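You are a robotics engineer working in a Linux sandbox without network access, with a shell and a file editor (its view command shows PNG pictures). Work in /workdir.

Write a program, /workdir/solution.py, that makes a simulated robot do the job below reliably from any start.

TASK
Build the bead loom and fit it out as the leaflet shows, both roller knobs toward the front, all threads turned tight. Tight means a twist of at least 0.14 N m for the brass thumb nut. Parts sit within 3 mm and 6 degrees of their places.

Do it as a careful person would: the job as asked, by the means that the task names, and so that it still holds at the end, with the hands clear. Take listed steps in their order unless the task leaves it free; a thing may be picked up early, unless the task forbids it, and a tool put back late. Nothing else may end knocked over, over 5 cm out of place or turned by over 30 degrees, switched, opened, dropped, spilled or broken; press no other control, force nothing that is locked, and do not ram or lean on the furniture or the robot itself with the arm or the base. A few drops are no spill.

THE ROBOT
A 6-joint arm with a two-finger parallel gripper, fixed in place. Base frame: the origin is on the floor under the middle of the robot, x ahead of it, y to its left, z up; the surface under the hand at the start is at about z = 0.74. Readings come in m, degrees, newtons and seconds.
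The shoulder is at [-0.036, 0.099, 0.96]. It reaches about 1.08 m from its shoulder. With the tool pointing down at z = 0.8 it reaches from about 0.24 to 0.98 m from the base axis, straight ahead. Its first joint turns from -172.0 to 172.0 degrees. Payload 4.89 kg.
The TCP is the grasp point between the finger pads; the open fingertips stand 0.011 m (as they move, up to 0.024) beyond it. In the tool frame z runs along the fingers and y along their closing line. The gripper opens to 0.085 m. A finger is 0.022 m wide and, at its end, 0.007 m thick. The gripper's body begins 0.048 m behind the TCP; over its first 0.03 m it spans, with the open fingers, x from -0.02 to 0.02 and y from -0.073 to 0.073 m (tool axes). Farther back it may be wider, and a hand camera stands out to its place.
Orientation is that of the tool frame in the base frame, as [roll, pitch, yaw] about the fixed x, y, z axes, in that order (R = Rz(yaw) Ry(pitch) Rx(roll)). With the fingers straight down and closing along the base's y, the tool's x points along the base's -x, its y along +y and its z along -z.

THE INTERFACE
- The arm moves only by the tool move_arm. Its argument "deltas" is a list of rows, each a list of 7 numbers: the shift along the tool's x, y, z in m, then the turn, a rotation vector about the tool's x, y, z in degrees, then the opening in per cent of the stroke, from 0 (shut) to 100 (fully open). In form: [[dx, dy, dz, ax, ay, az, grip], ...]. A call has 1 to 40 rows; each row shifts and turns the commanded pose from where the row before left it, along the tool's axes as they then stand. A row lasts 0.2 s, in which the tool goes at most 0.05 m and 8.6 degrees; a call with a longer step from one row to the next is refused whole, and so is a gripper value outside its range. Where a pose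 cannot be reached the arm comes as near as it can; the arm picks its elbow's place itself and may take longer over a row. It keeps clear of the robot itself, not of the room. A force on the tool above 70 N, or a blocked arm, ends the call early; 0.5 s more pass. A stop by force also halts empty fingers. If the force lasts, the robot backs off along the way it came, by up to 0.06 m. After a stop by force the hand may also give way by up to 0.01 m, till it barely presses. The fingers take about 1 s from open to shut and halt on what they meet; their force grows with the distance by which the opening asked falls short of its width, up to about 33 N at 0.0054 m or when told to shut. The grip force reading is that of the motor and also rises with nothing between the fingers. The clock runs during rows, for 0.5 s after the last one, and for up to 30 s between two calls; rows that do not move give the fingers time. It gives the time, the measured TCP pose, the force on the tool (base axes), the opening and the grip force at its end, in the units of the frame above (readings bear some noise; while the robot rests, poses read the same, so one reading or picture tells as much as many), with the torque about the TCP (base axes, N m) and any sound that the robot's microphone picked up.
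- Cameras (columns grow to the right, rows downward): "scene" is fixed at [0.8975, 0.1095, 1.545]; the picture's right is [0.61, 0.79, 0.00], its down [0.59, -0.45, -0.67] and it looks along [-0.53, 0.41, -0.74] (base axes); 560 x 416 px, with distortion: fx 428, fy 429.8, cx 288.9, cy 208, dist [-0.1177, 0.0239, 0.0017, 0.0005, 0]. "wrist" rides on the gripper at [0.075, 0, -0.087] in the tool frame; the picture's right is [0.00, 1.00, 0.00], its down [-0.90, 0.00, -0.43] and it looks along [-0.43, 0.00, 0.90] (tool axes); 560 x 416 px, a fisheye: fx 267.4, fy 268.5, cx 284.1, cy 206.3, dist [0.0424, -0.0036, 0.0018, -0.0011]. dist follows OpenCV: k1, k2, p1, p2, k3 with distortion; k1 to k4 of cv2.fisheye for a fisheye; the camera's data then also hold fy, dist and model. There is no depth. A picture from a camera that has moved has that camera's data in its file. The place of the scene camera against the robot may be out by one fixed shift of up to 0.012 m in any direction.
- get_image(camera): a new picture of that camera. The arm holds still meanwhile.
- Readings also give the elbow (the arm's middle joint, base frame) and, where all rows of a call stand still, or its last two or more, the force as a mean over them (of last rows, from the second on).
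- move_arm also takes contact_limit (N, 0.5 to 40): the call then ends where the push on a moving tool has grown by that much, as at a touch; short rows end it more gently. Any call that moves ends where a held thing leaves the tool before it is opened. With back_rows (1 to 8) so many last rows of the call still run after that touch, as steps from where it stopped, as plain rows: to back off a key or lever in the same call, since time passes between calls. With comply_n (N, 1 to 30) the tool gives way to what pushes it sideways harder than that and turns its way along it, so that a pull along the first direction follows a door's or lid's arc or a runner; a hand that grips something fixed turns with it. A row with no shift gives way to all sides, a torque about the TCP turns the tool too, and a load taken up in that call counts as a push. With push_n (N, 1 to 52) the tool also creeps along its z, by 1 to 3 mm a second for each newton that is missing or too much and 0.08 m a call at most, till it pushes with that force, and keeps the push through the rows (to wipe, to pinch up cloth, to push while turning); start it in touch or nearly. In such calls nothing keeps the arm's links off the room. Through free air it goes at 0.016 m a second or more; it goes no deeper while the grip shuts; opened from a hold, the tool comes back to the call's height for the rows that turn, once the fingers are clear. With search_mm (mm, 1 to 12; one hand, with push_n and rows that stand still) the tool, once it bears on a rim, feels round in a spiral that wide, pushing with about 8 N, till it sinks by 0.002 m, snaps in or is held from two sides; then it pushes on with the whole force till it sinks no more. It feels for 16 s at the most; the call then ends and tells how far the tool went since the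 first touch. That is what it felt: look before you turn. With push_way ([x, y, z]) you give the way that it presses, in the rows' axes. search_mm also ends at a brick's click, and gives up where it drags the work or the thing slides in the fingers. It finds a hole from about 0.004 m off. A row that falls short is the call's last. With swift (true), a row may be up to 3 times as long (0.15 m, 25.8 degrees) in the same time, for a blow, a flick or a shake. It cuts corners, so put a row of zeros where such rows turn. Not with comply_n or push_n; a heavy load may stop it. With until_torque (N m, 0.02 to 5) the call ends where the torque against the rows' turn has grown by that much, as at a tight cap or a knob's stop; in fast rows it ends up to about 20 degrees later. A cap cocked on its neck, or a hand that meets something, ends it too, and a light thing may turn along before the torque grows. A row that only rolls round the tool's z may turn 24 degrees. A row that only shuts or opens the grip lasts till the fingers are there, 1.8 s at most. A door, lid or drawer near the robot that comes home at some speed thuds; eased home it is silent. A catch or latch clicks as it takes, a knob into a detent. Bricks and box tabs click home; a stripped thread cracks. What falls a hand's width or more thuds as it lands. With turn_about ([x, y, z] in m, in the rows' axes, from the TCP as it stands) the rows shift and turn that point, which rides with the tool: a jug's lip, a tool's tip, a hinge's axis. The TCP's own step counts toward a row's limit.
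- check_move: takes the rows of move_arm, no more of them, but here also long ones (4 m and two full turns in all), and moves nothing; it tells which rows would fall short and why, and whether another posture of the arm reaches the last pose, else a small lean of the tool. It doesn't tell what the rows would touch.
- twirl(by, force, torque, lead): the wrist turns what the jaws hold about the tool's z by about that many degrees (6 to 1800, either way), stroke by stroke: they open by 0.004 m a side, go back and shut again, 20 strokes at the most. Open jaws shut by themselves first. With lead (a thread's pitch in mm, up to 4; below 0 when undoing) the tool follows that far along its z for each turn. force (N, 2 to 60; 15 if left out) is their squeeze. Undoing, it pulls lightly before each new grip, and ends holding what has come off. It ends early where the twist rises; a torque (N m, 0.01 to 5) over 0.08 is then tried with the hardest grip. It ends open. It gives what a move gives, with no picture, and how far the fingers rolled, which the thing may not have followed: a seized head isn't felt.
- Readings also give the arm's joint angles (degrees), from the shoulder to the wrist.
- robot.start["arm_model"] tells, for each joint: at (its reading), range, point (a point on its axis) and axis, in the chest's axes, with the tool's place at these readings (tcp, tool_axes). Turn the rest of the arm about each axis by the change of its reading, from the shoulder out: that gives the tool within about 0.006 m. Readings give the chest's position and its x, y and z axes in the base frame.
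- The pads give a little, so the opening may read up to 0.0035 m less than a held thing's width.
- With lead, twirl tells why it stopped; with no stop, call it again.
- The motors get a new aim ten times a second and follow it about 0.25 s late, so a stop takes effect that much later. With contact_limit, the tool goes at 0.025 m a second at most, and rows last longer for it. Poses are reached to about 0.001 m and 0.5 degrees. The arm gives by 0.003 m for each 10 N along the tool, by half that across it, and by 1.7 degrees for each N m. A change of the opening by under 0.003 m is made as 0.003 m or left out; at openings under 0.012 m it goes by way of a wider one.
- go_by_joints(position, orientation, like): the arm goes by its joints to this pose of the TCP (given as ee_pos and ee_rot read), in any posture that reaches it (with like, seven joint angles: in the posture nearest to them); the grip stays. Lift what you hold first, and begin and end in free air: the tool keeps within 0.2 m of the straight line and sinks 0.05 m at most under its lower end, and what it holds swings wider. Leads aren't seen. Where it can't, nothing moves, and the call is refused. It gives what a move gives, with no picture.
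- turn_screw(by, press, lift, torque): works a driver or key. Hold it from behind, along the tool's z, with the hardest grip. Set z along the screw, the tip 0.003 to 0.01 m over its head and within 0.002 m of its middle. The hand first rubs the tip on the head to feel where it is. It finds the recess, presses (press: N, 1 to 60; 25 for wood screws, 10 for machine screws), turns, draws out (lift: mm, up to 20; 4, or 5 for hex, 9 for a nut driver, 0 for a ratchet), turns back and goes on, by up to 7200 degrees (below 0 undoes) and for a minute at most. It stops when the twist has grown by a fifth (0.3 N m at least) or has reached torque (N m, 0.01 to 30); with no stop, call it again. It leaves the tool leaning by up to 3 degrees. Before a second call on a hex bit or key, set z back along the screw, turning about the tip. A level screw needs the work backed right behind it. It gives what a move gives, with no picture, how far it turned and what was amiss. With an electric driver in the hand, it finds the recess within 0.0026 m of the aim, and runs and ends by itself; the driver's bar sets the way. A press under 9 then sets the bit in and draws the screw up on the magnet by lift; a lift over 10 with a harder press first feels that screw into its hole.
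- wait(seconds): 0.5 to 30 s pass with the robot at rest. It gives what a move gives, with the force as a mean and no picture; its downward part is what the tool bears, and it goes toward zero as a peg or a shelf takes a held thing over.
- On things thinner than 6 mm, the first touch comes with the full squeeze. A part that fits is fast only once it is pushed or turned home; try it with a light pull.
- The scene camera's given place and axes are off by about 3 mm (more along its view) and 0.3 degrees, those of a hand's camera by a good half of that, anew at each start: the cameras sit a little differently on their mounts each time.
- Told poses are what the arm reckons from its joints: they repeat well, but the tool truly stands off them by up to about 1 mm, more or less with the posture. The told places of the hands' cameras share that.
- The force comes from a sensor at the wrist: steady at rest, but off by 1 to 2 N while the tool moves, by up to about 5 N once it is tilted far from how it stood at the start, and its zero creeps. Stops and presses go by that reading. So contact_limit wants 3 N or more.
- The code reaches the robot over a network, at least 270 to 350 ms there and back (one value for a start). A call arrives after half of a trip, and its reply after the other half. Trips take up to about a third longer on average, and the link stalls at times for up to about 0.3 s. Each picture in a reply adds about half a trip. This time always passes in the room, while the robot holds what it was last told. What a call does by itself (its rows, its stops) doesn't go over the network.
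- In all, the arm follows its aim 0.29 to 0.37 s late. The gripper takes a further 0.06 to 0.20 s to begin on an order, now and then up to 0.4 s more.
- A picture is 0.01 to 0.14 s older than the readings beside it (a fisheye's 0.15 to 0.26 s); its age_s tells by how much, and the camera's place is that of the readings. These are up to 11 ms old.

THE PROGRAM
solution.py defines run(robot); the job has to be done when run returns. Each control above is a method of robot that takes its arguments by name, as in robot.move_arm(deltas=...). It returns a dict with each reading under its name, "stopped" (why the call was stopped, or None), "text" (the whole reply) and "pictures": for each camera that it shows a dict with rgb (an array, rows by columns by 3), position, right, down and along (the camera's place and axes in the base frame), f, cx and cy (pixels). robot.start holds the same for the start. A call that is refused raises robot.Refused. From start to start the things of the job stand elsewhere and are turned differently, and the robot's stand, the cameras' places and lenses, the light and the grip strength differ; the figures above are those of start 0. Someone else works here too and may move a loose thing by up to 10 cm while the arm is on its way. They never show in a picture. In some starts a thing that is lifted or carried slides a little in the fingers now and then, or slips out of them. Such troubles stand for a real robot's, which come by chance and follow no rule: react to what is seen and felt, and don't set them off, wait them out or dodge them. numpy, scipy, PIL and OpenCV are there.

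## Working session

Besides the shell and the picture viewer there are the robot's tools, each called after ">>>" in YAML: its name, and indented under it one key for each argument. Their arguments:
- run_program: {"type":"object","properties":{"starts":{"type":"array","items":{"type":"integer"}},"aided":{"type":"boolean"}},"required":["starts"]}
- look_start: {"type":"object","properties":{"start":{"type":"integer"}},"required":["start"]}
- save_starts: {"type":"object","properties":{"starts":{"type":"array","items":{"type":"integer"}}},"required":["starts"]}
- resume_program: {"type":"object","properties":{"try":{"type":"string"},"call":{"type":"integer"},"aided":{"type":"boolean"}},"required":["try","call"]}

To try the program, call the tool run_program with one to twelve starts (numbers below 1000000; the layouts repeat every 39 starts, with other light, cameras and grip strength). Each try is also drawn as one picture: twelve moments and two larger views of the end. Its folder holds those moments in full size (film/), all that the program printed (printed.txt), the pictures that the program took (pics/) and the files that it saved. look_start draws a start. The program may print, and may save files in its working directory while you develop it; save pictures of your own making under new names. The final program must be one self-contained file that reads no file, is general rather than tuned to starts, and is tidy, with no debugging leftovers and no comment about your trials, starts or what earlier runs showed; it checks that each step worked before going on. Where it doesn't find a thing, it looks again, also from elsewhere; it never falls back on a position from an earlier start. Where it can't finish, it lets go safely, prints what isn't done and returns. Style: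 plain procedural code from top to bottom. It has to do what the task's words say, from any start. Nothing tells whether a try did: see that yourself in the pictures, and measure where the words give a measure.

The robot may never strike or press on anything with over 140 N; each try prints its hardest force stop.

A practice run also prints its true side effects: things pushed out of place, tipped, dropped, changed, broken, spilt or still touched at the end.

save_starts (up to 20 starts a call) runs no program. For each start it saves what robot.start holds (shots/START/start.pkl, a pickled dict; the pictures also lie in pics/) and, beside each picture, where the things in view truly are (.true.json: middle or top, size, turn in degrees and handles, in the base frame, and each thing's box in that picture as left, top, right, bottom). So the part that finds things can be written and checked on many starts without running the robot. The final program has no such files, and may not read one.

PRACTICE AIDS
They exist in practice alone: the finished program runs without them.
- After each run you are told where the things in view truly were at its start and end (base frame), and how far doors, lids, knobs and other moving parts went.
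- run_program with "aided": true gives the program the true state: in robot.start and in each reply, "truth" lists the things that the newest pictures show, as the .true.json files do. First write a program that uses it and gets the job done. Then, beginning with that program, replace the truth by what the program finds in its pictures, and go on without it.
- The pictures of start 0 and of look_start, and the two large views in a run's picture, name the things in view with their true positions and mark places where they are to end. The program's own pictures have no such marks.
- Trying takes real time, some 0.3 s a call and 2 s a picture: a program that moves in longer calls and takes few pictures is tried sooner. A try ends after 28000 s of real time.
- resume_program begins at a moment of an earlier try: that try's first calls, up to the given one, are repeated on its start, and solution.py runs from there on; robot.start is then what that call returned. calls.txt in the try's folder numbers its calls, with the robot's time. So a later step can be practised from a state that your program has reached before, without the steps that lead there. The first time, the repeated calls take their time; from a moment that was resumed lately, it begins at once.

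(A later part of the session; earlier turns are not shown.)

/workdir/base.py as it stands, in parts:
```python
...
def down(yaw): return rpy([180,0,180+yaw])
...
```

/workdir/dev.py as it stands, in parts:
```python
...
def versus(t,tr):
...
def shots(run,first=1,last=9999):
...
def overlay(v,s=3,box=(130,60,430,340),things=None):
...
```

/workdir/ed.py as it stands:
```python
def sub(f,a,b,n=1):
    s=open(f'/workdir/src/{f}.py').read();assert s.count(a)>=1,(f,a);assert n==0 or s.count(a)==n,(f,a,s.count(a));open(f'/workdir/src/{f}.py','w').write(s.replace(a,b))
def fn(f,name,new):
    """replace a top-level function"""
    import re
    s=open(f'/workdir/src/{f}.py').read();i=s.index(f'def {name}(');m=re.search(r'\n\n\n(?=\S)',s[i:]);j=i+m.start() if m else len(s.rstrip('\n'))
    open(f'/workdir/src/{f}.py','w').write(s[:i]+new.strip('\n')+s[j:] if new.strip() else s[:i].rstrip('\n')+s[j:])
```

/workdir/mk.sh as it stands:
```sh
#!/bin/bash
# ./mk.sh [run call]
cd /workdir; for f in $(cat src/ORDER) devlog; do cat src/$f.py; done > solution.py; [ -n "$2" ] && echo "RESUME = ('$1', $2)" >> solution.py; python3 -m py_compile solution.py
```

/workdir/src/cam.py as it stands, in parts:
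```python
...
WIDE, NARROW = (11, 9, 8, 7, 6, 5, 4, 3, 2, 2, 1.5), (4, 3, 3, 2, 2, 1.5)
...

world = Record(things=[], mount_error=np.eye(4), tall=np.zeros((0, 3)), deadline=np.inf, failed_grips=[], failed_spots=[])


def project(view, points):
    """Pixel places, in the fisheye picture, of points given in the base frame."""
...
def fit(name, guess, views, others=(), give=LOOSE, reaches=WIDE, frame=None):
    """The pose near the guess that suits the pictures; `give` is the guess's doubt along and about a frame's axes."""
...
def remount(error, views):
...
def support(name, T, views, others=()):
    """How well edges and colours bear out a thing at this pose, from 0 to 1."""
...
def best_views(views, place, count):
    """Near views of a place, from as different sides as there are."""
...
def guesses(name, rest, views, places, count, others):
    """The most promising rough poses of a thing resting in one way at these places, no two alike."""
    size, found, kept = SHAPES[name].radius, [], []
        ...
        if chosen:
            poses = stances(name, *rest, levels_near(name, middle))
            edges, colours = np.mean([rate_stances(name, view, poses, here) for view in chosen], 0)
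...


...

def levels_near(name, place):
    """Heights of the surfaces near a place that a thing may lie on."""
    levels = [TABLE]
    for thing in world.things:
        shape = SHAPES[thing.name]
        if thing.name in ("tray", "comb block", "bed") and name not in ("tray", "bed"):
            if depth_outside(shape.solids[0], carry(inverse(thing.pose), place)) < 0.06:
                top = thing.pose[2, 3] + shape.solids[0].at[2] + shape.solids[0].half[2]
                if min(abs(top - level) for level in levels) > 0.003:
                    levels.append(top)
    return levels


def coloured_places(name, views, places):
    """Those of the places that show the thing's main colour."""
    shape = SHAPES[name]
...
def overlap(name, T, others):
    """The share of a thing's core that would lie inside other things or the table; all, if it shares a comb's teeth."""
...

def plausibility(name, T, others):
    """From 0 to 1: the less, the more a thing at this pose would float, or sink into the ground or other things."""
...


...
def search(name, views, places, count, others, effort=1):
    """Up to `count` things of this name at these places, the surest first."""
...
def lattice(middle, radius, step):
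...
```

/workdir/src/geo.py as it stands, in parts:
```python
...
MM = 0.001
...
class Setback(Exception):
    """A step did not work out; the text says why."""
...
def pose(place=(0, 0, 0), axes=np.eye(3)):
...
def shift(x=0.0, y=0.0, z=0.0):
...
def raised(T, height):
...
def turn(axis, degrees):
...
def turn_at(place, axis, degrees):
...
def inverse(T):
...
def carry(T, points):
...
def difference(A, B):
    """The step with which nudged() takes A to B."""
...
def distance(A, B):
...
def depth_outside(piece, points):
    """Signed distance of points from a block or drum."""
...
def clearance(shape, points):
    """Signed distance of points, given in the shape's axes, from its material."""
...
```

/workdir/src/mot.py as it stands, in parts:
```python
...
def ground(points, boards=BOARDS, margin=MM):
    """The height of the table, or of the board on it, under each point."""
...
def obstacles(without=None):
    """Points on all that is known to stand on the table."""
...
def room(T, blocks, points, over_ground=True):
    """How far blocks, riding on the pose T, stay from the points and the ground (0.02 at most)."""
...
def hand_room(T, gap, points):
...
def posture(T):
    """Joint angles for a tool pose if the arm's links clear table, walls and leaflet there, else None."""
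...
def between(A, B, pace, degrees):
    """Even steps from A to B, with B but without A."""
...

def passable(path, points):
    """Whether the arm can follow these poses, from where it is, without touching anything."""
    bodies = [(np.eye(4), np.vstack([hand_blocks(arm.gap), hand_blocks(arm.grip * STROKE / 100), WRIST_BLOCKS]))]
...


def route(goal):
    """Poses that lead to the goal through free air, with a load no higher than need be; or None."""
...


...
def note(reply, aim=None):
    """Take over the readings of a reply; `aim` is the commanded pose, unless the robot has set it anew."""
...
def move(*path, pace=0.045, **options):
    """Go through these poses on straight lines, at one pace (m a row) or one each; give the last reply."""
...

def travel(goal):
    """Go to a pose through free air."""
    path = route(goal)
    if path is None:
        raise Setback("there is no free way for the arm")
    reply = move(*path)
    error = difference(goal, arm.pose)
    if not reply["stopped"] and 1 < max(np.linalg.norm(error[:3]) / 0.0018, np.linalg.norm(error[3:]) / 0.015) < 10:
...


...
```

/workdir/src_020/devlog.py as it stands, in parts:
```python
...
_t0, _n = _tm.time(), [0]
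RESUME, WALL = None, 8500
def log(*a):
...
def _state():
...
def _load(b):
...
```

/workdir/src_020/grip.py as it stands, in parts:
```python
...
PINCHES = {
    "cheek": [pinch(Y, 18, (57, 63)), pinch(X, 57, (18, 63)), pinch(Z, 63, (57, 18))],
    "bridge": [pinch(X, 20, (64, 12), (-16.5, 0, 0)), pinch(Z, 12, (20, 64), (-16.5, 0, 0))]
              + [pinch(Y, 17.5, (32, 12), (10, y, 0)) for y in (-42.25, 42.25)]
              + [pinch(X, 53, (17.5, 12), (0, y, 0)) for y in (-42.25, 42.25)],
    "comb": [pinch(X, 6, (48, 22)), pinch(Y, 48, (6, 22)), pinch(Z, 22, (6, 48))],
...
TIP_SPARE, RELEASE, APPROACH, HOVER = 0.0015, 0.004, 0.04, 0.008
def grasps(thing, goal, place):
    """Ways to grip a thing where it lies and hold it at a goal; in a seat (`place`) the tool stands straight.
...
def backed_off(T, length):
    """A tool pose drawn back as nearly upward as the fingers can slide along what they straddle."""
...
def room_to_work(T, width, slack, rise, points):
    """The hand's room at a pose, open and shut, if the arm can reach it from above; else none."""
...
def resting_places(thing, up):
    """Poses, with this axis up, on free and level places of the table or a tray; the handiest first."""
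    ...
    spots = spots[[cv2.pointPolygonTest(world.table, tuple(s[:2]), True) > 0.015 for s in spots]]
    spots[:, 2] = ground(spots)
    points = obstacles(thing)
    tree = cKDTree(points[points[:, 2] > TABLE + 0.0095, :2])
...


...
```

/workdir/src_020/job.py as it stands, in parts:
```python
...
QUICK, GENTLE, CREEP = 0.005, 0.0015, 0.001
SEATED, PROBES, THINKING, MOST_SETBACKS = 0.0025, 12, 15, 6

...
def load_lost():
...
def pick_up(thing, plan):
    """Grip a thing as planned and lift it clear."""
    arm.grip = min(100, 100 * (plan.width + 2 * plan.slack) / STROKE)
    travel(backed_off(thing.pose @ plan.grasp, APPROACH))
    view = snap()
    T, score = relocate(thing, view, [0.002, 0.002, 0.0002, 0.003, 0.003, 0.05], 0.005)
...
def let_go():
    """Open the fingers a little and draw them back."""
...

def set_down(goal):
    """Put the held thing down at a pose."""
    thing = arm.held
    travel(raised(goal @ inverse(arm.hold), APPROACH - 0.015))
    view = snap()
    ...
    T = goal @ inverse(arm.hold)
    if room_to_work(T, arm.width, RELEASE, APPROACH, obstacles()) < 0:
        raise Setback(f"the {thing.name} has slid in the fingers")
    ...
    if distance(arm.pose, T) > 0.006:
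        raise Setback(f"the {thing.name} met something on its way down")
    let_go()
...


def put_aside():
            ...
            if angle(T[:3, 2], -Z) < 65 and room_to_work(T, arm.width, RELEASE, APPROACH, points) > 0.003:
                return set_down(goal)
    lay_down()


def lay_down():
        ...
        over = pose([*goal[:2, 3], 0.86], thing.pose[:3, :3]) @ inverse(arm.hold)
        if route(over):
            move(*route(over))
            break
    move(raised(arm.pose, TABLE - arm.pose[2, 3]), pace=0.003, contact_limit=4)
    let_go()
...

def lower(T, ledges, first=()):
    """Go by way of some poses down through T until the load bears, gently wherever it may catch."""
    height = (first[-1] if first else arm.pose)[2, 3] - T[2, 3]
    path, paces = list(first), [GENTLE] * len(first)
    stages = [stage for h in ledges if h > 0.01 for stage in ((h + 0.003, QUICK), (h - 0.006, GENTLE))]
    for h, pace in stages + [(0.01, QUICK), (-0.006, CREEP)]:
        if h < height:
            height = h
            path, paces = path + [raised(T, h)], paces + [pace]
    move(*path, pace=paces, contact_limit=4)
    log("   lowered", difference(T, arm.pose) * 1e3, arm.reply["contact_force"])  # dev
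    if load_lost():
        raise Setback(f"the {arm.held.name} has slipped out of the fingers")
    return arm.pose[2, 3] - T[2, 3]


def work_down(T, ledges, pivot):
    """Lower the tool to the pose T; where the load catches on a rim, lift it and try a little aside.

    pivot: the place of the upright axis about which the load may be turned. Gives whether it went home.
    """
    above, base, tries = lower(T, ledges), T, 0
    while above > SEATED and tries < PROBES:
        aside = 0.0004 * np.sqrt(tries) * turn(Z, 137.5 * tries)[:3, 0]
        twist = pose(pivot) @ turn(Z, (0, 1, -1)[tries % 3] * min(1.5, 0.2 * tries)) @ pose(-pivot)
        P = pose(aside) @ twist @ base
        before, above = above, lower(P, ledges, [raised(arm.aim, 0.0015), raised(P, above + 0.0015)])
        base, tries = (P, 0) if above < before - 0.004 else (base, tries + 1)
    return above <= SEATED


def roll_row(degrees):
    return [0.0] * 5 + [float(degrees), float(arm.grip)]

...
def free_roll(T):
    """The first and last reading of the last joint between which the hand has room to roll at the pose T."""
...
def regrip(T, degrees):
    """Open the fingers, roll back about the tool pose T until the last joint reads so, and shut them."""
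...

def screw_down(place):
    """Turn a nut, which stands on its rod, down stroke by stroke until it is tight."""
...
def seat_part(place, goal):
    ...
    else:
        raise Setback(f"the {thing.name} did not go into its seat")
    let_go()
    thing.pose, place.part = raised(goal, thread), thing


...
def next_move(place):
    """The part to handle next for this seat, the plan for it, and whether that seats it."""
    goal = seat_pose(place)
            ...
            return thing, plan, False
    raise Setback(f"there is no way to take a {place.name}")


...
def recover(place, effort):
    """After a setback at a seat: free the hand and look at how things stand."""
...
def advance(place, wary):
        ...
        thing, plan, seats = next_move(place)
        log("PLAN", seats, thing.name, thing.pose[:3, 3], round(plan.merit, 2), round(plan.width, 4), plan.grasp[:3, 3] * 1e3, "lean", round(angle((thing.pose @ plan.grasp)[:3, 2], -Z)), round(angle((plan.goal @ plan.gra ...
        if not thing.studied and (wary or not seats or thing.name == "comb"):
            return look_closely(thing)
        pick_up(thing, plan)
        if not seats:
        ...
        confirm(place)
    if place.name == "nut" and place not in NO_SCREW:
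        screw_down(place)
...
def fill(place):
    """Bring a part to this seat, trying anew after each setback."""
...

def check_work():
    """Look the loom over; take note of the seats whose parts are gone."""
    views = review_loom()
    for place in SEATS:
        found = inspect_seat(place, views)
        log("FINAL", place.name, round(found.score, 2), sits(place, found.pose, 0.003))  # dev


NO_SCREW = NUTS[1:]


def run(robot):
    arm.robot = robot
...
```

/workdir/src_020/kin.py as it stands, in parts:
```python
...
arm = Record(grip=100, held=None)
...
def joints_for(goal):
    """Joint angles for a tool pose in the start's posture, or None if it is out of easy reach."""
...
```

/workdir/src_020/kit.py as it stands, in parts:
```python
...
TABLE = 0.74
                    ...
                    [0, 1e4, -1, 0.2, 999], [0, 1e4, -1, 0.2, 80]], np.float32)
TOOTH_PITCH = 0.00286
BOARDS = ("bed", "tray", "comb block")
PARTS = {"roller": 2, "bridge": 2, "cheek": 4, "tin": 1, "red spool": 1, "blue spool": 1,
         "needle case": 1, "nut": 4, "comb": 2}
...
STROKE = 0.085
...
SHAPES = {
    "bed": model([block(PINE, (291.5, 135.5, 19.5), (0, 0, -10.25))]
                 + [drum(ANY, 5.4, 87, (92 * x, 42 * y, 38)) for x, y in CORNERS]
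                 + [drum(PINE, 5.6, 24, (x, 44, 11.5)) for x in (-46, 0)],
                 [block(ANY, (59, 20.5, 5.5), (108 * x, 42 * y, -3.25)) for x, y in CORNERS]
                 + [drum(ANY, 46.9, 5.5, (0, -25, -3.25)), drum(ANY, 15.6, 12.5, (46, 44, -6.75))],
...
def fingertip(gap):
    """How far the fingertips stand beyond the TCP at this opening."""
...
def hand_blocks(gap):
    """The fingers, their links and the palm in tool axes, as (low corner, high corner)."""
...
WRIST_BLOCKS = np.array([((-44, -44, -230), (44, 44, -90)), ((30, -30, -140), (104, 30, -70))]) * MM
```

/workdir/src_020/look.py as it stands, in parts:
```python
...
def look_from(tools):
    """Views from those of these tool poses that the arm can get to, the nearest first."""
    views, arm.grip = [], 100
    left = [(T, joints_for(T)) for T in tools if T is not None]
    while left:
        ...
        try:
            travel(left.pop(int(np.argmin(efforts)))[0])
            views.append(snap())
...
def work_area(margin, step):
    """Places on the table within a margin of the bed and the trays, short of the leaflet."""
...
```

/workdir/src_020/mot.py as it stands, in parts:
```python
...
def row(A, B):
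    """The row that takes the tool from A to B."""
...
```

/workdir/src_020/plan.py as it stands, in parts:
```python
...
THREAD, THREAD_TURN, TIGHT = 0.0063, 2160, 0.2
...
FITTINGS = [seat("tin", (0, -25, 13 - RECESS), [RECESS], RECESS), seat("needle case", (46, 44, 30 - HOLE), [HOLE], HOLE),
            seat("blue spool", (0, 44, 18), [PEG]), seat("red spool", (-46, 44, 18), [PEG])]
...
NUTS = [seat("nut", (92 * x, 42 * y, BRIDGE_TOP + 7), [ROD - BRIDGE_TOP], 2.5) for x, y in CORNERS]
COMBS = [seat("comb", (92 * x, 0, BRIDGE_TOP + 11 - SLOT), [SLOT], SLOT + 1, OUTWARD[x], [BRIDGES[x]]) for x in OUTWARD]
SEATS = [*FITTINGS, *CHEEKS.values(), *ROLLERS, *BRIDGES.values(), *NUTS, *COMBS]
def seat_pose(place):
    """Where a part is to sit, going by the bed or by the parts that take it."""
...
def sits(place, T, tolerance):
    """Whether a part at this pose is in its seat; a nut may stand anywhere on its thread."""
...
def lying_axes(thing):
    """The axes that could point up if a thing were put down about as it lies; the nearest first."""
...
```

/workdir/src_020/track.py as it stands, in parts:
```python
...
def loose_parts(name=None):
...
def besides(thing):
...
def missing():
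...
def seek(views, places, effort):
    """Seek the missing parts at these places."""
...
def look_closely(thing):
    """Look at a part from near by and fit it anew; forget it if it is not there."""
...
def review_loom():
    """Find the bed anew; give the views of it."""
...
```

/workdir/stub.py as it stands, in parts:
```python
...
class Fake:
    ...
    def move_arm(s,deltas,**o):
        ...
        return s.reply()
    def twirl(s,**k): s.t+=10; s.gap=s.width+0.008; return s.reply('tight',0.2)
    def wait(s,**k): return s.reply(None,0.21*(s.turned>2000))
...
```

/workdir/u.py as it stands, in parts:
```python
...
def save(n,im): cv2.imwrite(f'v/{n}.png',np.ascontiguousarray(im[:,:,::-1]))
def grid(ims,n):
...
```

View /workdir/v/c40.png

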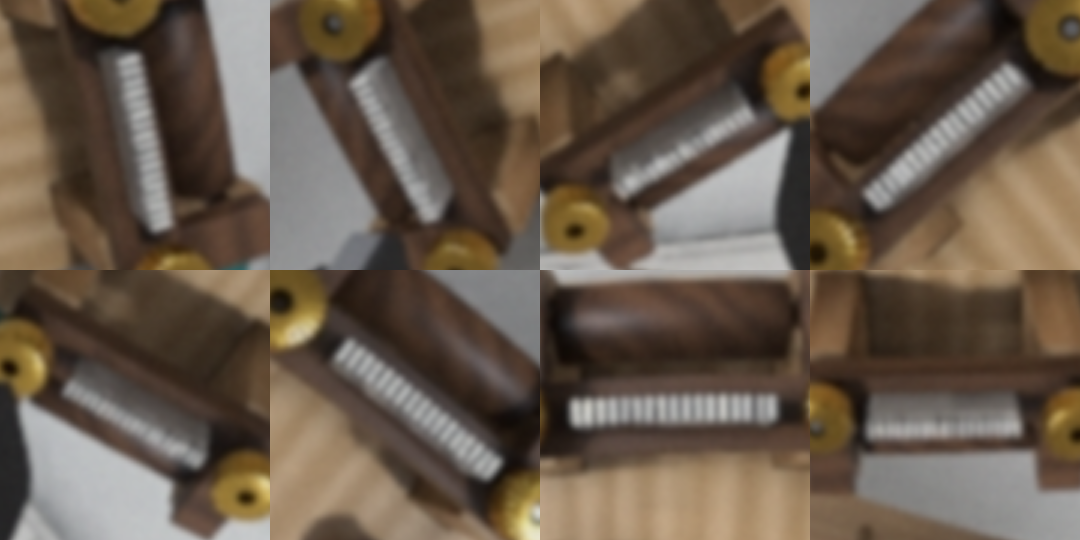

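```bash
cd /workdir && cat > e6.py <<'E'
from ed import *
sub('cam','failed_grips=[], failed_spots=[])','\n               failed_grips=[], failed_spots=np.zeros((0, 2)))')
sub('cam','deadline=np.inf, \n','deadline=np.inf,\n')
fn('cam','levels_near','''
def levels_near(name, place):
    """Heights of the surfaces near a place that a thing may lie on."""
    levels = [TABLE]
    for thing in world.things:
        if thing.name in BOARDS and name not in ("tray", "bed"):
            board = SHAPES[thing.name].solids[0]
            away = depth_outside(board, carry(inverse(thing.pose), place))
            top = thing.pose[2, 3] + board.at[2] + board.half[2]
            if away < 0.06 and min(abs(top - level) for level in levels) > 0.003:
                levels.append(top)
            if away < 0.008 and (name, thing.name) == ("comb", "comb block"):
                levels = [level for level in levels if abs(top - COMB_SLOT - level) > 0.003] + [top - COMB_SLOT]
    return levels
''')
sub('kit','TOOTH_PITCH = 0.00286','TOOTH_PITCH, COMB_SLOT = 0.00286, 0.006')
fn('mot','passable','''
def passable(path, points, gap):
    """Whether the arm can follow these poses without touching anything, the last stretch with this opening."""
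    joints = arm.joints
    for A, B in zip([arm.pose] + path, path):
        bodies = [(np.eye(4), np.vstack([hand_blocks(gap if B is path[-1] else arm.gap), WRIST_BLOCKS]))]
        if arm.held:
            load = SHAPES[arm.held.name].points
            bodies.append((arm.hold, np.array([(load.min(0), load.max(0))])))
        for T in between(A, B, 0.03, 20):
            before, joints = joints, posture(T)
            if joints is None or abs(joints[5] - before[5]) > 2:
                return False
            at_end = min(np.linalg.norm(T[:2, 3] - end[:2, 3]) for end in (arm.pose, path[-1])) < 0.003
            if min(room(T @ frame, blocks, points) for frame, blocks in bodies) < (0.001 if at_end else 0.012):
                return False
    return hand_room(path[-2], gap, points) > MM
''')
sub('mot','def route(goal):','def route(goal, gap):')
sub('mot','passable(path, points):\n                    return','passable(path, points, gap):\n                    return')
sub('mot','''def travel(goal):
    """Go to a pose through free air."""
    path = route(goal)
    if path is None:
        raise Setback("there is no free way for the arm")
    reply = move(*path)
''','''def travel(goal, gap=None):
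    """Go to a pose through free air; the fingers take the given opening before they come down."""
    path = route(goal, gap or arm.gap)
    if path is None:
        raise Setback("there is no free way for the arm")
    if gap and abs(gap - arm.grip * STROKE / 100) > MM:
        reply, arm.grip = move(*path[:-1]), 100 * gap / STROKE
        reply = reply if reply["stopped"] else move(arm.aim, goal)
    else:
        reply = move(*path)
''')
sub('look','views, arm.grip = [], 100\n    left = [(T, joints_for(T)) for T in tools if T is not None]','views, left = [], [(T, joints_for(T)) for T in tools if T is not None]')
sub('look','travel(left.pop(int(np.argmin(efforts)))[0])','travel(left.pop(int(np.argmin(efforts)))[0], STROKE)')
sub('job','''    arm.grip = min(100, 100 * (plan.width + 2 * plan.slack) / STROKE)
    travel(backed_off(thing.pose @ plan.grasp, APPROACH))
''','''    world.failed_grips.append(thing.pose @ plan.grasp)
    travel(backed_off(thing.pose @ plan.grasp, APPROACH), min(STROKE, plan.width + 2 * plan.slack))
    world.failed_grips.pop()
''')
sub('job','''        if route(over):
            move(*route(over))
            break
''','''        path = route(over, arm.gap)
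        if path:
            move(*path)
            break
''')
sub('job','if room_to_work(T, arm.width, RELEASE, APPROACH, obstacles()) < 0:','if room_to_work(raised(T, 0.002), arm.width, RELEASE, APPROACH, obstacles()) < 0:')
sub('job','''        raise Setback(f"the {thing.name} met something on its way down")''','''        world.failed_spots = np.vstack([world.failed_spots, goal[:2, 3]])
        raise Setback(f"the {thing.name} met something on its way down")''')
sub('job','''                return set_down(goal)
''','''                set_down(goal)
                thing.studied = False
                return
''')
sub('grip','''    spots[:, 2] = ground(spots)
''','''    spots = spots[cdist(spots[:, :2], world.failed_spots).min(1, initial=1) > 0.08]
    spots[:, 2] = ground(spots)
''')
sub('job','SEATED, PROBES, THINKING, MOST_SETBACKS = 0.0025, 12, 15, 6','SEATED, PROBES, THINKING, MOST_SETBACKS = 0.0025, 14, 15, 6')
fn('job','lower','''
def lower(T, ledges, first=()):
    """Go by way of some poses down through T until the load bears, gently wherever it may catch."""
    height = (first[-1] if first else arm.pose)[2, 3] - T[2, 3]
    path, paces = list(first), [GENTLE] * len(first)
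    stages = [(height - 0.006, CREEP)] if first and height > 0.01 else []
    stages += [stage for h in ledges if h > 0.01 for stage in ((h + 0.003, QUICK), (h - 0.006, GENTLE))]
    for h, pace in stages + [(0.01, QUICK), (-0.007, CREEP)]:
        if h < height:
            height = h
            path, paces = path + [raised(T, h)], paces + [pace]
    move(*path, pace=paces, contact_limit=6.5)
    log("   lowered", difference(T, arm.pose) * 1e3, arm.reply["contact_force"])  # dev
    if load_lost():
        raise Setback(f"the {arm.held.name} has slipped out of the fingers")
    return arm.pose[2, 3] - T[2, 3]


def likeliest_hole(aimed, felt):
    """The level offset to try next, given those tried and where the load came to rest (x, y, height).

    Holes have chamfers, so the nearer a try was, the deeper it went.
    """
    spots = lattice(0 * X, 0.0035, 0.0002)
    rims = felt[:, 2] + 0.003 * np.exp(-cdist(spots, felt[:, :2]) / 0.0015)
    misfit = len(felt) * rims.var(1) / 0.0005 ** 2 + np.sum(spots ** 2, 1) / 0.0013 ** 2
    return spots[np.argmin(misfit + 6 * np.exp(-(cdist(spots, aimed) / 0.0006) ** 2).sum(1))]
''')
fn('job','work_down','''
def work_down(T, ledges, pivot):
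    """Lower the tool to the pose T; where the load catches on a rim, lift it and try a little aside.

    pivot: the place of the upright axis about which the load may be turned. Gives whether it went home.
    """
    above, P, base, aimed, felt = lower(T, ledges), T, T, [], []
    while above > SEATED and len(felt) < PROBES:
        if felt and above < min(spot[2] for spot in felt) - 0.004:
            base, aimed, felt = P, [], []
        aimed.append(carry(P @ inverse(base), pivot)[:2] - pivot[:2])
        felt.append([*(carry(arm.pose @ inverse(base), pivot) - pivot)[:2], above])
        twist = turn_at(pivot, Z, (0, 1, -1)[len(felt) % 3] * min(1.2, 0.1 * len(felt)))
        P = shift(*likeliest_hole(np.array(aimed), np.array(felt))) @ twist @ base
        above = lower(P, ledges, [raised(arm.aim, 0.0015), raised(P, above + 0.0015)])
    return above <= SEATED
''')
sub('job','''        raise Setback(f"the {thing.name} did not go into its seat")
''','''        raise Setback(f"the {thing.name} did not go into its seat")
    if thread and arm.pose[2, 3] < T[2, 3] + thread - 0.0035:
        raise Setback("the nut does not take the thread")
''')
fn('job','roll','''
def roll(degrees, pace, **options):
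    """Turn the tool about its own z, by so many degrees a row."""
    count = min(40, int(abs(degrees) / pace) + 1)
    return note(arm.robot.move_arm(deltas=[roll_row(degrees / count)] * count, **options))
''')
fn('job','screw_down','''
def take_nut(T, degrees):
    """Take a new grip on a nut, with the last joint at this reading."""
    regrip(T, degrees)
    if abs(arm.gap - arm.width) > 0.003:
        raise Setback("the nut is not on its rod")


def screw_down(place):
    """Turn a nut, which stands on its rod, down stroke by stroke until it is tight."""
    arm.width = PINCHES["nut"][0][1]
    T = pose(carry(seat_pose(place), (fingertip(arm.width) - 0.002) * Z), turn(Y, 180)[:3, :3])
    first, last = free_roll(T)
    T = T @ turn(Z, np.clip(np.degrees(arm.joints[5]), first, last) - np.degrees(joints_for(T)[5]))
    travel(raised(T, APPROACH - 0.005), arm.width + 2 * RELEASE)
    move(raised(T, 0.022), raised(T, 0.01), T, pace=[QUICK, 0.003, QUICK], contact_limit=4)
    if distance(arm.pose, T) > 0.003:
        raise Setback("the fingers met something on their way to the nut")
    turned, resisted = 0, False
    while not resisted:
        if turned > THREAD_TURN + 1000:
            raise Setback("the nut turns without getting tight")
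        take_nut(T, first)
        resisted = roll(last - first, 24, until_torque=0.08, **({} if turned else {"push_n": 5}))["stopped"]
        turned += np.degrees(arm.joints[5]) - first
        log("   turned", round(turned), first, last, resisted, arm.reply["torque"], arm.reply["contact_force"])  # dev
    middle = (first + last) / 2
    if NUTS.index(place) % 2 == 0:  # dev
        take_nut(T, middle)  # dev
        reply = roll(min(60, last - middle), 3, until_torque=TIGHT)  # dev
        log("   SLOW", round(np.degrees(arm.joints[5]) - middle, 1), reply["stopped"], reply["torque"])  # dev
    else:  # dev
        take_nut(T, middle)
        reply = note(arm.robot.twirl(by=180, torque=TIGHT, lead=1))
        log("   TWIRL", round(np.degrees(arm.joints[5]) - middle, 1), difference(T, arm.pose) * 1e3, {k: v for k, v in reply.items() if k not in ("pictures",)})  # dev
    let_go()
    place.done, place.part.pose = True, seat_pose(place)
''')
fn('job','check_work','''
def check_work():
    """Look the loom over and take note of the seats whose parts are gone."""
    views = review_loom()
    for place in SEATS:
        others = besides(place.part)
        T = fit(place.name, place.part.pose, views, others, np.array([0.001] * 3 + [0.02] * 3), NARROW)
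        place.done = support(place.name, T, views, others) > 0.2
        log("FINAL", place.name, round(support(place.name, T, views, others), 2), sits(place, T, 0.003))  # dev
''')
sub('job','NO_SCREW = NUTS[1:]\n\n\n','')
sub('job',' and place not in NO_SCREW','')
sub('job','''        check_work()
''','''        check_work()
        for place in FITTINGS + COMBS:
            if not place.done:
                recover(place, 1)
                fill(place)
''')
sub('devlog','None, 8500','None, 17000')
E
python3 e6.py && ./mk.sh && grep -n "route(\|passable(\|roll(" src/*.py | grep -v mot0
```

```text
src/geo.py:135:        along, a, b = np.roll(np.eye(3), -k, 0)
src/geo.py:144:        normal, a, b = np.roll(np.eye(3), -k, 0)
src/job.py:127:        path = route(over, arm.gap)
src/job.py:199:def roll(degrees, pace, **options):
src/job.py:205:def free_roll(T):
src/job.py:239:    first, last = free_roll(T)
src/job.py:250:        resisted = roll(last - first, 24, until_torque=0.08, **({} if turned else {"push_n": 5}))["stopped"]
src/job.py:256:        reply = roll(min(60, last - middle), 3, until_torque=TIGHT)  # dev
src/mot.py:89:def passable(path, points, gap):
src/mot.py:107:def route(goal, gap):
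src/mot.py:120:                if passable(path, points, gap):
src/mot.py:160:    path = route(goal, gap or arm.gap)
```

```bash
cd /workdir && cat > e7.py <<'E'
from ed import *
fn('job','likeliest_hole','''
def likeliest_hole(aimed, felt, reach):
    """The level offset to try next, given those tried and where the load came to rest (x, y, height).

    Holes have chamfers, so the nearer a try was, the deeper it went.
    """
    spots = lattice(0 * X, reach, 0.0002)
    rims = felt[:, 2] + 0.003 * np.exp(-cdist(spots, felt[:, :2]) / 0.0015)
    misfit = len(felt) * rims.var(1) / 0.0005 ** 2 + np.sum(spots ** 2, 1) / 0.0013 ** 2
    return spots[np.argmin(misfit + 6 * np.exp(-(cdist(spots, aimed) / 0.0006) ** 2).sum(1))]
''')
sub('job','''        P = shift(*likeliest_hole(np.array(aimed), np.array(felt))) @ twist @ base
''','''        reach = 0.0034 if above > ledges[0] - 0.004 else 0.0012
        P = shift(*likeliest_hole(np.array(aimed), np.array(felt), reach)) @ twist @ base
''')
fn('job','screw_down','''
def tighten(T, first, last, slow):
    """Give a nut that has run down its last twist; tell whether it is tight."""
    middle = (first + last) / 2
    take_nut(T, middle)
    if slow:  # dev
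        reply = roll(min(60, last - middle), 3, until_torque=TIGHT)  # dev
        log("   SLOW", round(np.degrees(arm.joints[5]) - middle, 1), reply["stopped"], reply["torque"])  # dev
        if reply["stopped"]: return True  # dev
        take_nut(T, middle)  # dev
    reply = note(arm.robot.twirl(by=180, torque=TIGHT, lead=1))
    log("   TWIRL", round(np.degrees(arm.joints[5]) - middle, 1), difference(T, arm.pose) * 1e3, reply["stopped"], reply["text"])  # dev
    return "rose to the torque" in reply["text"]


def screw_down(place):
    """Turn a nut, which stands on its rod, down stroke by stroke until it is tight."""
    arm.width = PINCHES["nut"][0][1]
    T = pose(carry(seat_pose(place), (fingertip(arm.width) - 0.002) * Z), turn(Y, 180)[:3, :3])
    first, last = free_roll(T)
    T = T @ turn(Z, np.clip(np.degrees(arm.joints[5]), first, last) - np.degrees(joints_for(T)[5]))
    travel(raised(T, APPROACH - 0.005), arm.width + 2 * RELEASE)
    move(raised(T, 0.022), raised(T, 0.01), T, pace=[QUICK, 0.003, QUICK], contact_limit=4)
    if distance(arm.pose, T) > 0.003:
        raise Setback("the fingers met something on their way to the nut")
    for stroke in range(THREAD_TURN // (last - first) + 5):
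        take_nut(T, first)
        resisted = roll(last - first, 24, until_torque=0.08, **({} if stroke else {"push_n": 5}))["stopped"]
        log("   turned", stroke, first, last, round(np.degrees(arm.joints[5])), resisted, arm.reply["torque"], arm.reply["contact_force"])  # dev
        if resisted and tighten(T, first, last, NUTS.index(place) % 2 == 0):
            break
    else:
        raise Setback("the nut turns without getting tight")
    let_go()
    place.done, place.part.pose = True, seat_pose(place)
''')
E
python3 e7.py && ./mk.sh && grep -h "twirl" runs/019_start19/log.txt | cut -c1-900; python3 - <<'E'
import re
s=open('/workdir/stub.py').read()
s=s.replace("return s.reply('tight',0.2)","return dict(s.reply(None,0.2),text='rose to the torque')")
open('/workdir/stub.py','w').write(s)
E
timeout 280 python3 stub.py runs/020_start47/state190.pkl | cut -c1-170 | tail -22
```

```text
[ 611.8  1936 #198 p5] twirl time: 611.8 | ee_pos: [0.6959, -0.0315, 0.8541] | ee_rot: [-180.0, -0.2, 125.9] | contact_force: [0.3, 0.5, 0.7] | mean force: [0.32, 0.7, 0.72] | torque: [-0.08, 0.01, -0.01] | finger_gap: 0.032 | grip_force: 0.0 | joint angles: [-15.0, 29.4, 0.0, 97.2, 126.4, 89.9, 39.1] | elbow: [0.2629, -0.0467, 1.3299] | chest position: [-0.0001, -0.0001, 0.9601] | chest axes: [[1.0, 0.0, 0.0], [0.0, 1.0, 0.0], [0.0, 0.0, 1.0]] | fingers rolled: 78.0 | strokes: 3 | stopped: the twist at the wrist rose to the torque asked for
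[ 227.1     6 #0 p0] PLAN True nut [0.7265 0.4817 0.7549] 3.11 0.022 [ 0.     -0.     20.8364] lean 0 0 [0.3329 0.4237 0.8376]
[ 321.4     8 #0 p0] PLAN True nut [0.8204 0.4755 0.7549] 3.11 0.022 [ 0.     -0.     20.8364] lean 0 0 [0.5172 0.5069 0.8372]
[ 405.9    10 #0 p0] PLAN True nut [0.7714 0.4775 0.7549] 3.11 0.022 [ 0.     -0.     20.8364] lean 0 0 [0.5169 0.4229 0.8371]
[ 498.0    11 #0 p0] PLAN False comb [0.7583 0.298  0.7478] 2.79 0.048 [18.5426 -0.     -8.    ] lean 14 0 [0.5088 0.3213 0.743 ]
[ 498.0    12 #0 p0] PLAN False comb [0.7583 0.298  0.7478] 2.79 0.048 [18.5426 -0.     -8.    ] lean 14 0 [0.5088 0.3213 0.743 ]
[ 521.5    12 #0 p0] PLAN False comb [0.5088 0.3213 0.743 ] 0.27 0.048 [21.3395 -0.     12.3204] lean 30 60 [0.5088 0.3213 0.751 ]
[ 543.9    13 #0 p0] PLAN True comb [0.5088 0.3213 0.751 ] 5.03 0.006 [-0.      0.     24.5456] lean 0 0 [0.517  0.4649 0.8341]
Setback: there is no way to take a comb
[ 566.2    13 #0 p0] SETBACK there is no way to take a comb
Setback: there is no way to take a comb
[ 569.4    14 #0 p0] SETBACK there is no way to take a comb
Setback: there is no way to take a comb
[ 572.5    14 #0 p0] SETBACK there is no way to take a comb
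Setback: there is no way to take a comb
[ 575.7    15 #0 p0] SETBACK there is no way to take a comb
Setback: there is no way to take a comb
[ 578.8    15 #0 p0] SETBACK there is no way to take a comb
Setback: there is no way to take a comb
[ 582.0    16 #0 p0] SETBACK there is no way to take a comb
Setback: there is no way to take a comb
[ 585.1    16 #0 p0] SETBACK there is no way to take a comb
RESULT FAIL runs/020_start47/state190.pkl the comb could not be put in place {} 16 cpu
```

```bash
cd /workdir && cat > t41.py <<'E'
"""redo stock-taking offline on a run's saved shots: python3 t41.py RUN"""
import os,sys; os.environ['STUB']='1'
from dev import *
import dev,re
run=sys.argv[1]; d=glob.glob(f'runs/{run}*')[0]
st=sorted(glob.glob(d+'/state*.pkl'),key=lambda f:int(re.findall(r'state(\d+)',f)[0]))[0]
dev._load(open(st,'rb').read()); err=world.mount_error
txt=open(d+'/log.txt').read()
a=int(re.search(r'p(\d+)\] mount',txt).group(1)); b=int(re.search(r'p(\d+)\] CHECKPOINT',txt).group(1))
S=shots(run,a-4,b); V=list(S.values()); remount(err,V)
old=[t for t in world.things if t.name in PARTS]
world.things=[t for t in world.things if t.name in BOARDS]
dev.log=lambda *a:None
pl=work_area(0.11,0.004)
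for e in (1,4): seek(V,pl,e)
n=int(d.split('start')[1])%39
f=glob.glob(f'shots/{n}/pics/*scene.true.json')+glob.glob(f'shots/{n}/*scene.true.json')
tr=json.load(open(f[0])); tr=tr if isinstance(tr,list) else tr.get('things',tr)
print(run,'missing',missing())
print('  new:','; '.join(versus(t,tr)[0] for t in world.things if t.name in PARTS))
print('  old:','; '.join(versus(t,tr)[0] for t in old if t.name in ('comb','nut','needle case','red spool','blue spool')))
if len(sys.argv)>2: open(sys.argv[2],'wb').write(dev._state())
E
ls shots/8 shots/8/pics; (python3 t41.py 020_start47 so/s47.pkl > o1.txt 2>&1 &  python3 t41.py 020_start40 so/s40.pkl > o2.txt 2>&1; wait); cat o1.txt o2.txt
```

```text
shots/8:
pics
start.pkl

shots/8/pics:
000_scene.json
000_scene.png
000_scene.true.json
000_wrist.json
000_wrist.png
000_wrist.true.json
020_start47 missing {}
  new: roller 0.68 d0.8; roller 0.64 d1.0; bridge 0.73 d1.0; bridge 0.73 d0.7; cheek 0.76 d1.4; cheek 0.72 d1.4; cheek 0.68 d1.3 t90/90; cheek 0.64 d0.8; tin 0.74 d0.9; red spool 0.66 d0.5 t46/47; blue spool 0.56 d1.0; needle case 0.61 d1.0; nut 0.68 z755 t0; nut 0.66 z755 t0; nut 0.65 d0.6; nut 0.64 z755 t0; comb 0.63 d0.8 t104/100; **comb 0.52 d2.8 t98/111
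  old: red spool 0.66 d0.5 t46/47; blue spool 0.59 d1.5; needle case 0.61 d1.0; nut 0.68 z755 t0; nut 0.66 z755 t0; nut 0.65 d0.6; nut 0.64 z755 t0; comb 0.62 d0.4 t102/100; **comb 0.55 d4.9 t104/111
020_start40 missing {}
  new: roller 0.61 d0.8; roller 0.60 d0.6; bridge 0.68 d0.3; bridge 0.66 d0.4 t7/7; cheek 0.78 d0.7; cheek 0.69 d0.6; cheek 0.68 d1.0; cheek 0.67 d0.6; tin 0.68 d0.4; red spool 0.50 d0.0 t90/90; blue spool 0.51 d0.2; needle case 0.46 d0.5; nut 0.64 d0.4; nut 0.62 z755 t0; nut 0.59 z755 t0; nut 0.50 z751 t90; **comb 0.38 d9.0 t48/0; comb 0.36 d0.0
  old: red spool 0.50 d0.5 t90/90; blue spool 0.50 d0.2; needle case 0.49 d0.7; nut 0.64 d0.4; nut 0.62 z755 t0; nut 0.59 z755 t0; nut 0.51 z751 t87; **comb 0.48 d4.2; **comb 0.38 d9.0 t48/0
```

```bash
cd /workdir && cat > t42.py <<'E'
from dev import *
import dev
dev._load(open('so/s47.pkl','rb').read())
things=list(world.things)
S=shots('020_start47',9,40); V=list(S.values()); remount(V[-1].err,V)
c=[t for t in things if t.name=='comb']
for t in things:
    if t.name in('comb','comb block','tray'): print(t.name,t.pose[:3].round(3).tolist())
mid=(c[0].pose[:3,3]+c[1].pose[:3,3])/2
ims=[]
for v in best_views(V,mid,3):
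    v.things=things
    p=project(v,mid).astype(int); b=(max(p[0]-65,0),max(p[1]-65,0),max(p[0]-65,0)+130,max(p[1]-65,0)+130)
    ims+=[overlay(v,3,b,[]),overlay(v,3,b,c)]
save('c47',grid(ims[0::2]+ims[1::2],3))
tr=json.load(open('shots/8/pics/000_scene.true.json'))
for x in tr:
    if 'comb' in x['name']: print(x)
E
python3 t42.py
```

```text
tray [[1.0, 0.003, 0.0, 0.716], [-0.003, 1.0, 0.0, 0.445], [-0.0, -0.0, 1.0, 0.744]]
tray [[-0.995, -0.102, 0.0, 0.124], [0.102, -0.995, 0.0, 0.439], [0.0, 0.0, 1.0, 0.744]]
comb block [[-1.0, -0.003, 0.002, 0.777], [0.003, -1.0, 0.001, 0.385], [0.002, 0.001, 1.0, 0.752]]
comb [[0.053, -0.823, 0.565, 0.758], [-0.257, -0.558, -0.789, 0.298], [0.965, -0.104, -0.241, 0.747]]
comb [[0.148, 0.253, 0.956, 0.841], [-0.002, -0.967, 0.256, 0.404], [0.989, -0.04, -0.143, 0.744]]Traceback (most recent call last):
  File "/workdir/t42.py", line 18, in <module>
    if 'comb' in x['name']: print(x)
                 ~^^^^^^^^
TypeError: string indices must be integers, not 'str'
```

View /workdir/v/c47.png

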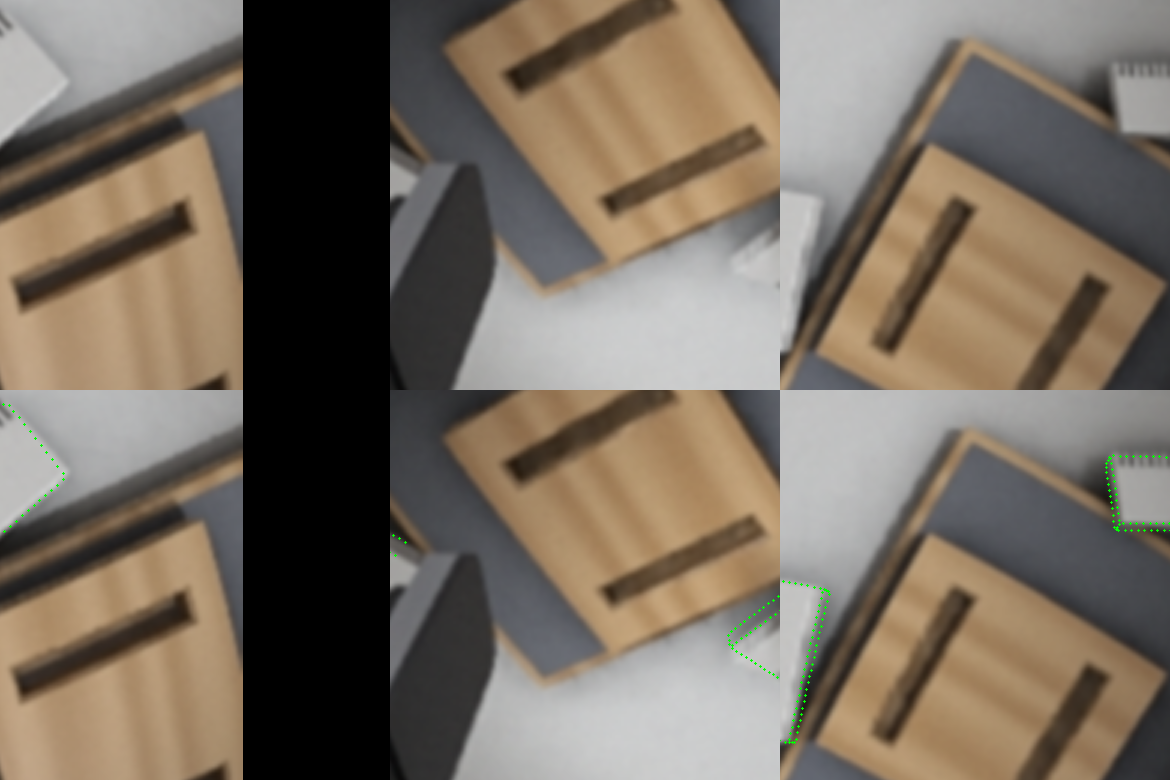

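```bash
cd /workdir && cat > t43.py <<'E'
import os; os.environ['STUB']='1'
from dev import *
import dev,collections
tr=json.load(open('shots/8/pics/000_scene.true.json')); tr=tr if isinstance(tr,list) else tr['things']
print([x for x in tr if 'comb' in x['name']])
for f in ('runs/020_start47/state190.pkl','so/s47.pkl'):
    dev._load(open(f,'rb').read()); world.deadline=np.inf
    t=max(loose_parts('comb'),key=lambda t:t.pose[0,3]); print(t.pose[:3].round(4))
    P=carry(t.pose,SHAPES['comb'].points); print('low',(P[:,2]-ground(P)).min(),(P[:,2]-TABLE).min())
    for up in [Z]+lying_axes(t):
        goals=resting_places(t,up); G=grasps(t,goals[0],None)
        pts=obstacles(t)
        print(up,len(goals),len(G),[(round(m,1),round(w*1e3),posture(t.pose@g) is not None,round(1e3*room_to_work(t.pose@g,w,0.004,APPROACH,pts),1)) for m,g,w in G[:8]], sum(room_to_work(t.pose@g,w,0.004,APPROACH,pts)>0.0015 for m,g,w in G))
E
python3 t43.py; grep -h "RESULT" so/01*.txt | cut -c1-100 | head -40
```

```text
[{'name': 'warp comb', 'centre': [0.758, 0.298, 0.748], 'size': [0.006, 0.048, 0.022], 'yaw': -90.0, 'tilt': 100, 'foot_top_z': [0.74, 0.755], 'box': [364, 283, 384, 295]}, {'name': 'warp comb', 'centre': [0.842, 0.405, 0.747], 'size': [0.006, 0.048, 0.022], 'yaw': -165.0, 'tilt': 111, 'foot_top_z': [0.74, 0.754], 'box': [413, 255, 423, 274]}]
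[[ 0.2125  0.2585  0.9423  0.8411]
 [ 0.1513 -0.9614  0.2297  0.4038]
 [ 0.9654  0.0938 -0.2434  0.7423]]
low -0.008358016875514074 -0.005386561552498614
[0. 0. 1.] 144 0 [] 0
[1. 0. 0.] 144 0 [] 0
[-0. -0. -1.] 144 0 [] 0
[0. 1. 0.] 144 0 [] 0
[-0. -1. -0.] 144 0 [] 0
[0. 0. 1.] 144 0 [] 0
[[ 0.148   0.2531  0.9561  0.8415]
 [-0.0021 -0.9666  0.2562  0.4039]
 [ 0.989  -0.0399 -0.1425  0.7444]]
low -0.004233218683768802 -0.0009798326872836327
[0. 0. 1.] 144 0 [] 0
[1. 0. 0.] 144 28 [(np.float64(2.2), 48, False, -1000.0), (np.float64(2.2), 48, True, 15.0), (np.float64(2.1), 48, False, -1000.0), (np.float64(2.1), 48, True, 15.0), (np.float64(1.9), 48, False, -1000.0), (np.float64(1.9), 48, False, -1000.0), (np.float64(1.8), 48, False, -1000.0), (np.float64(1.8), 48, False, -1000.0)] 4
[-0. -0. -1.] 144 0 [] 0
[-0. -1. -0.] 144 0 [] 0
[0. 1. 0.] 144 0 [] 0
[0. 0. 1.] 144 0 [] 0
RESULT ok runs/010_start14 771 s 270 calls 21 cpu
RESULT FAIL runs/011_start21 the bridge could not be put in place {'comb': 1} 13 cpu
RESULT ok runs/011_start24 756 s 278 calls 43 cpu
RESULT ok runs/011_start37 793 s 282 calls 40 cpu
RESULT ok runs/011_start4 780 s 276 calls 18 cpu
RESULT ok runs/011_start8 806 s 287 calls 22 cpu
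RESULT ok runs/013_start15/state52.pkl 644 s 238 calls 21 cpu
RESULT ok runs/013_start27/state60.pkl 709 s 255 calls 20 cpu
RESULT ok runs/014_start19/state55.pkl 697 s 248 calls 28 cpu
RESULT ok runs/014_start7/state59.pkl 710 s 250 calls 26 cpu
```

```bash
cd /workdir && cat > e8.py <<'E'
from ed import *
sub('job','''    """The part to handle next for this seat, the plan for it, and whether that seats it."""''','''    """The part to handle next for this seat, the plan for it (if there is one), and whether that seats it."""''')
sub('job','''    raise Setback(f"there is no way to take a {place.name}")
''','''    return min(things, key=lambda t: t.studied), None, False
''')
sub('job','''plan.goal[:3, 3])  # dev
        if not thing.studied and (wary or not seats or thing.name == "comb"):
            return look_closely(thing)
''','''plan.goal[:3, 3]) if plan else log("NO PLAN", thing.name, thing.pose[:3, 3])  # dev
        if not thing.studied and (wary or not seats or thing.name == "comb"):
            return look_closely(thing)
        if not plan:
            thing.studied = False
            raise Setback(f"there is no way to take a {place.name}")
''')
fn('cam','plausibility','''
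def overhang(T, points, others):
    """How far the middle of a thing at this pose is beside the points on which it would bear."""
    gaps = np.min([points[:, 2] - TABLE] + [clearance(SHAPES[t.name], carry(inverse(t.pose), points)) for t in others], 0)
    bearing_points = points[gaps < max(gaps.min(), 0) + 0.002, :2].astype(np.float32)
    return -cv2.pointPolygonTest(cv2.convexHull(bearing_points), tuple(T[:2, 3]), True)


def plausibility(name, T, others):
    """From 0 to 1: the less, the more a thing at this pose would float, sink into something, or (a comb) tip over."""
    points = carry(T, SHAPES[name].points)
    afloat = points[:, 2].min() - max(levels_near(name, T[:3, 3])) - 0.004
    sunk = np.percentile(ground(points, ["tray"], -2 * MM) - points[:, 2], 97) - 0.0012
    tipping = overhang(T, points, others) - 0.001 if name == "comb" else 0
    return np.clip([1 - 4 * overlap(name, T, others), 1 - 20 * afloat, 1 - 250 * sunk, 1 - 120 * tipping],
                   [0, 0.5, 0.5, 0.6], 1).prod()
''')
E
python3 e8.py && ./mk.sh && (python3 t41.py 020_start47 so/s47.pkl > o1.txt 2>&1 &  python3 t41.py 020_start40 so/s40.pkl > o2.txt 2>&1; wait); grep -h -o -E "missing.*|(\*\*)?comb [^;]*" o1.txt o2.txt | tr '\n' ';'; echo; (python3 t41.py 020_start42 > o1.txt 2>&1; python3 t41.py 020_start41 >> o1.txt 2>&1 &  python3 t41.py 020_start48 > o2.txt 2>&1; python3 t41.py 020_start43 >> o2.txt 2>&1; wait); cat o1.txt o2.txt
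```

```text
missing {};comb 0.63 d0.8 t104/100;**comb 0.52 d2.8 t98/111;comb 0.62 d0.4 t102/100;**comb 0.55 d4.9 t104/111;missing {};comb 0.36 d0.0;comb 0.32 d0.6;**comb 0.48 d4.2;**comb 0.38 d9.0 t48/0;
020_start42 missing {}
  new: roller 0.63 d1.6; roller 0.62 d1.7; bridge 0.78 d0.5; bridge 0.73 d0.4 t9/8; cheek 0.81 d0.8; cheek 0.80 d1.1; cheek 0.76 d1.1; cheek 0.76 d1.0; tin 0.65 d1.5 t16/16; red spool 0.68 d0.9; blue spool 0.56 d1.5; needle case 0.56 d1.0; nut 0.67 z749 t15; nut 0.62 z755 t0; nut 0.61 d0.7 t90/90; nut 0.60 z755 t0; comb 0.74 d1.3; comb 0.70 d1.1
  old: red spool 0.71 d1.5; blue spool 0.59 d2.1 t4/0; needle case 0.57 d1.4; nut 0.67 z749 t15; nut 0.63 z756 t4; nut 0.61 d0.7 t90/90; nut 0.61 z756 t2; comb 0.73 d1.3; comb 0.70 d1.0
020_start41 missing {}
  new: roller 0.68 d1.1; roller 0.66 d0.5; bridge 0.73 d0.7 t9/9; bridge 0.69 d0.8; cheek 0.77 d0.7; cheek 0.76 d0.8; cheek 0.71 d0.7; cheek 0.70 d0.6 t90/90; tin 0.77 d0.5; red spool 0.65 d0.5; blue spool 0.60 d0.6; needle case 0.58 d0.4; nut 0.74 d1.1; nut 0.67 z747 t0; nut 0.67 z755 t0; nut 0.48 z750 t17; comb 0.78 d0.6; comb 0.65 d0.2
  old: red spool 0.65 d0.5; blue spool 0.59 d0.6; needle case 0.58 d0.4; nut 0.73 d1.1; nut 0.66 z747 t0; nut 0.66 z755 t0; nut 0.48 z750 t17; comb 0.78 d0.6; comb 0.65 d0.2
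020_start48 missing {}
  new: roller 0.67 d1.2; roller 0.65 d0.5; bridge 0.77 d0.6 t9/9; bridge 0.75 d0.5; cheek 0.84 d0.6; cheek 0.79 d0.7; cheek 0.72 d0.6; cheek 0.70 d0.6; tin 0.73 d1.4 t21/20; red spool 0.68 d1.0; blue spool 0.57 d0.8; needle case 0.59 d0.4; nut 0.71 z755 t0; nut 0.67 d0.4 t15/15; nut 0.65 z755 t0; nut 0.65 z755 t0; comb 0.73 d0.3; comb 0.55 d1.2 t90/90
  old: red spool 0.71 d1.3; blue spool 0.59 d0.9; needle case 0.58 d0.5; nut 0.70 z755 t0; nut 0.67 d0.3 t16/15; nut 0.65 z755 t0; nut 0.65 z755 t0; comb 0.73 d0.3; **comb 0.64 d2.3 t100/90
020_start43 missing {}
  new: roller 0.63 d0.8; roller 0.63 d1.1; bridge 0.78 d0.7; bridge 0.74 d1.0; cheek 0.78 d0.7; cheek 0.77 d0.6 t85/85; cheek 0.75 d0.4; cheek 0.72 d0.5 t90/90; tin 0.69 d0.6; red spool 0.65 d0.5; blue spool 0.55 d0.8; needle case 0.56 d0.3; nut 0.70 z749 t15; nut 0.69 z755 t0; nut 0.67 d0.9 t16/15; nut 0.66 z749 t17; comb 0.71 d0.7; comb 0.46 d1.0 t90/90
  old: red spool 0.66 d0.6; blue spool 0.56 d1.2; needle case 0.55 d0.3; nut 0.70 z749 t15; nut 0.69 z755 t0; nut 0.67 d0.9 t16/15; nut 0.66 z749 t16; comb 0.72 d0.5; **comb 0.61 d1.8 t99/90
```

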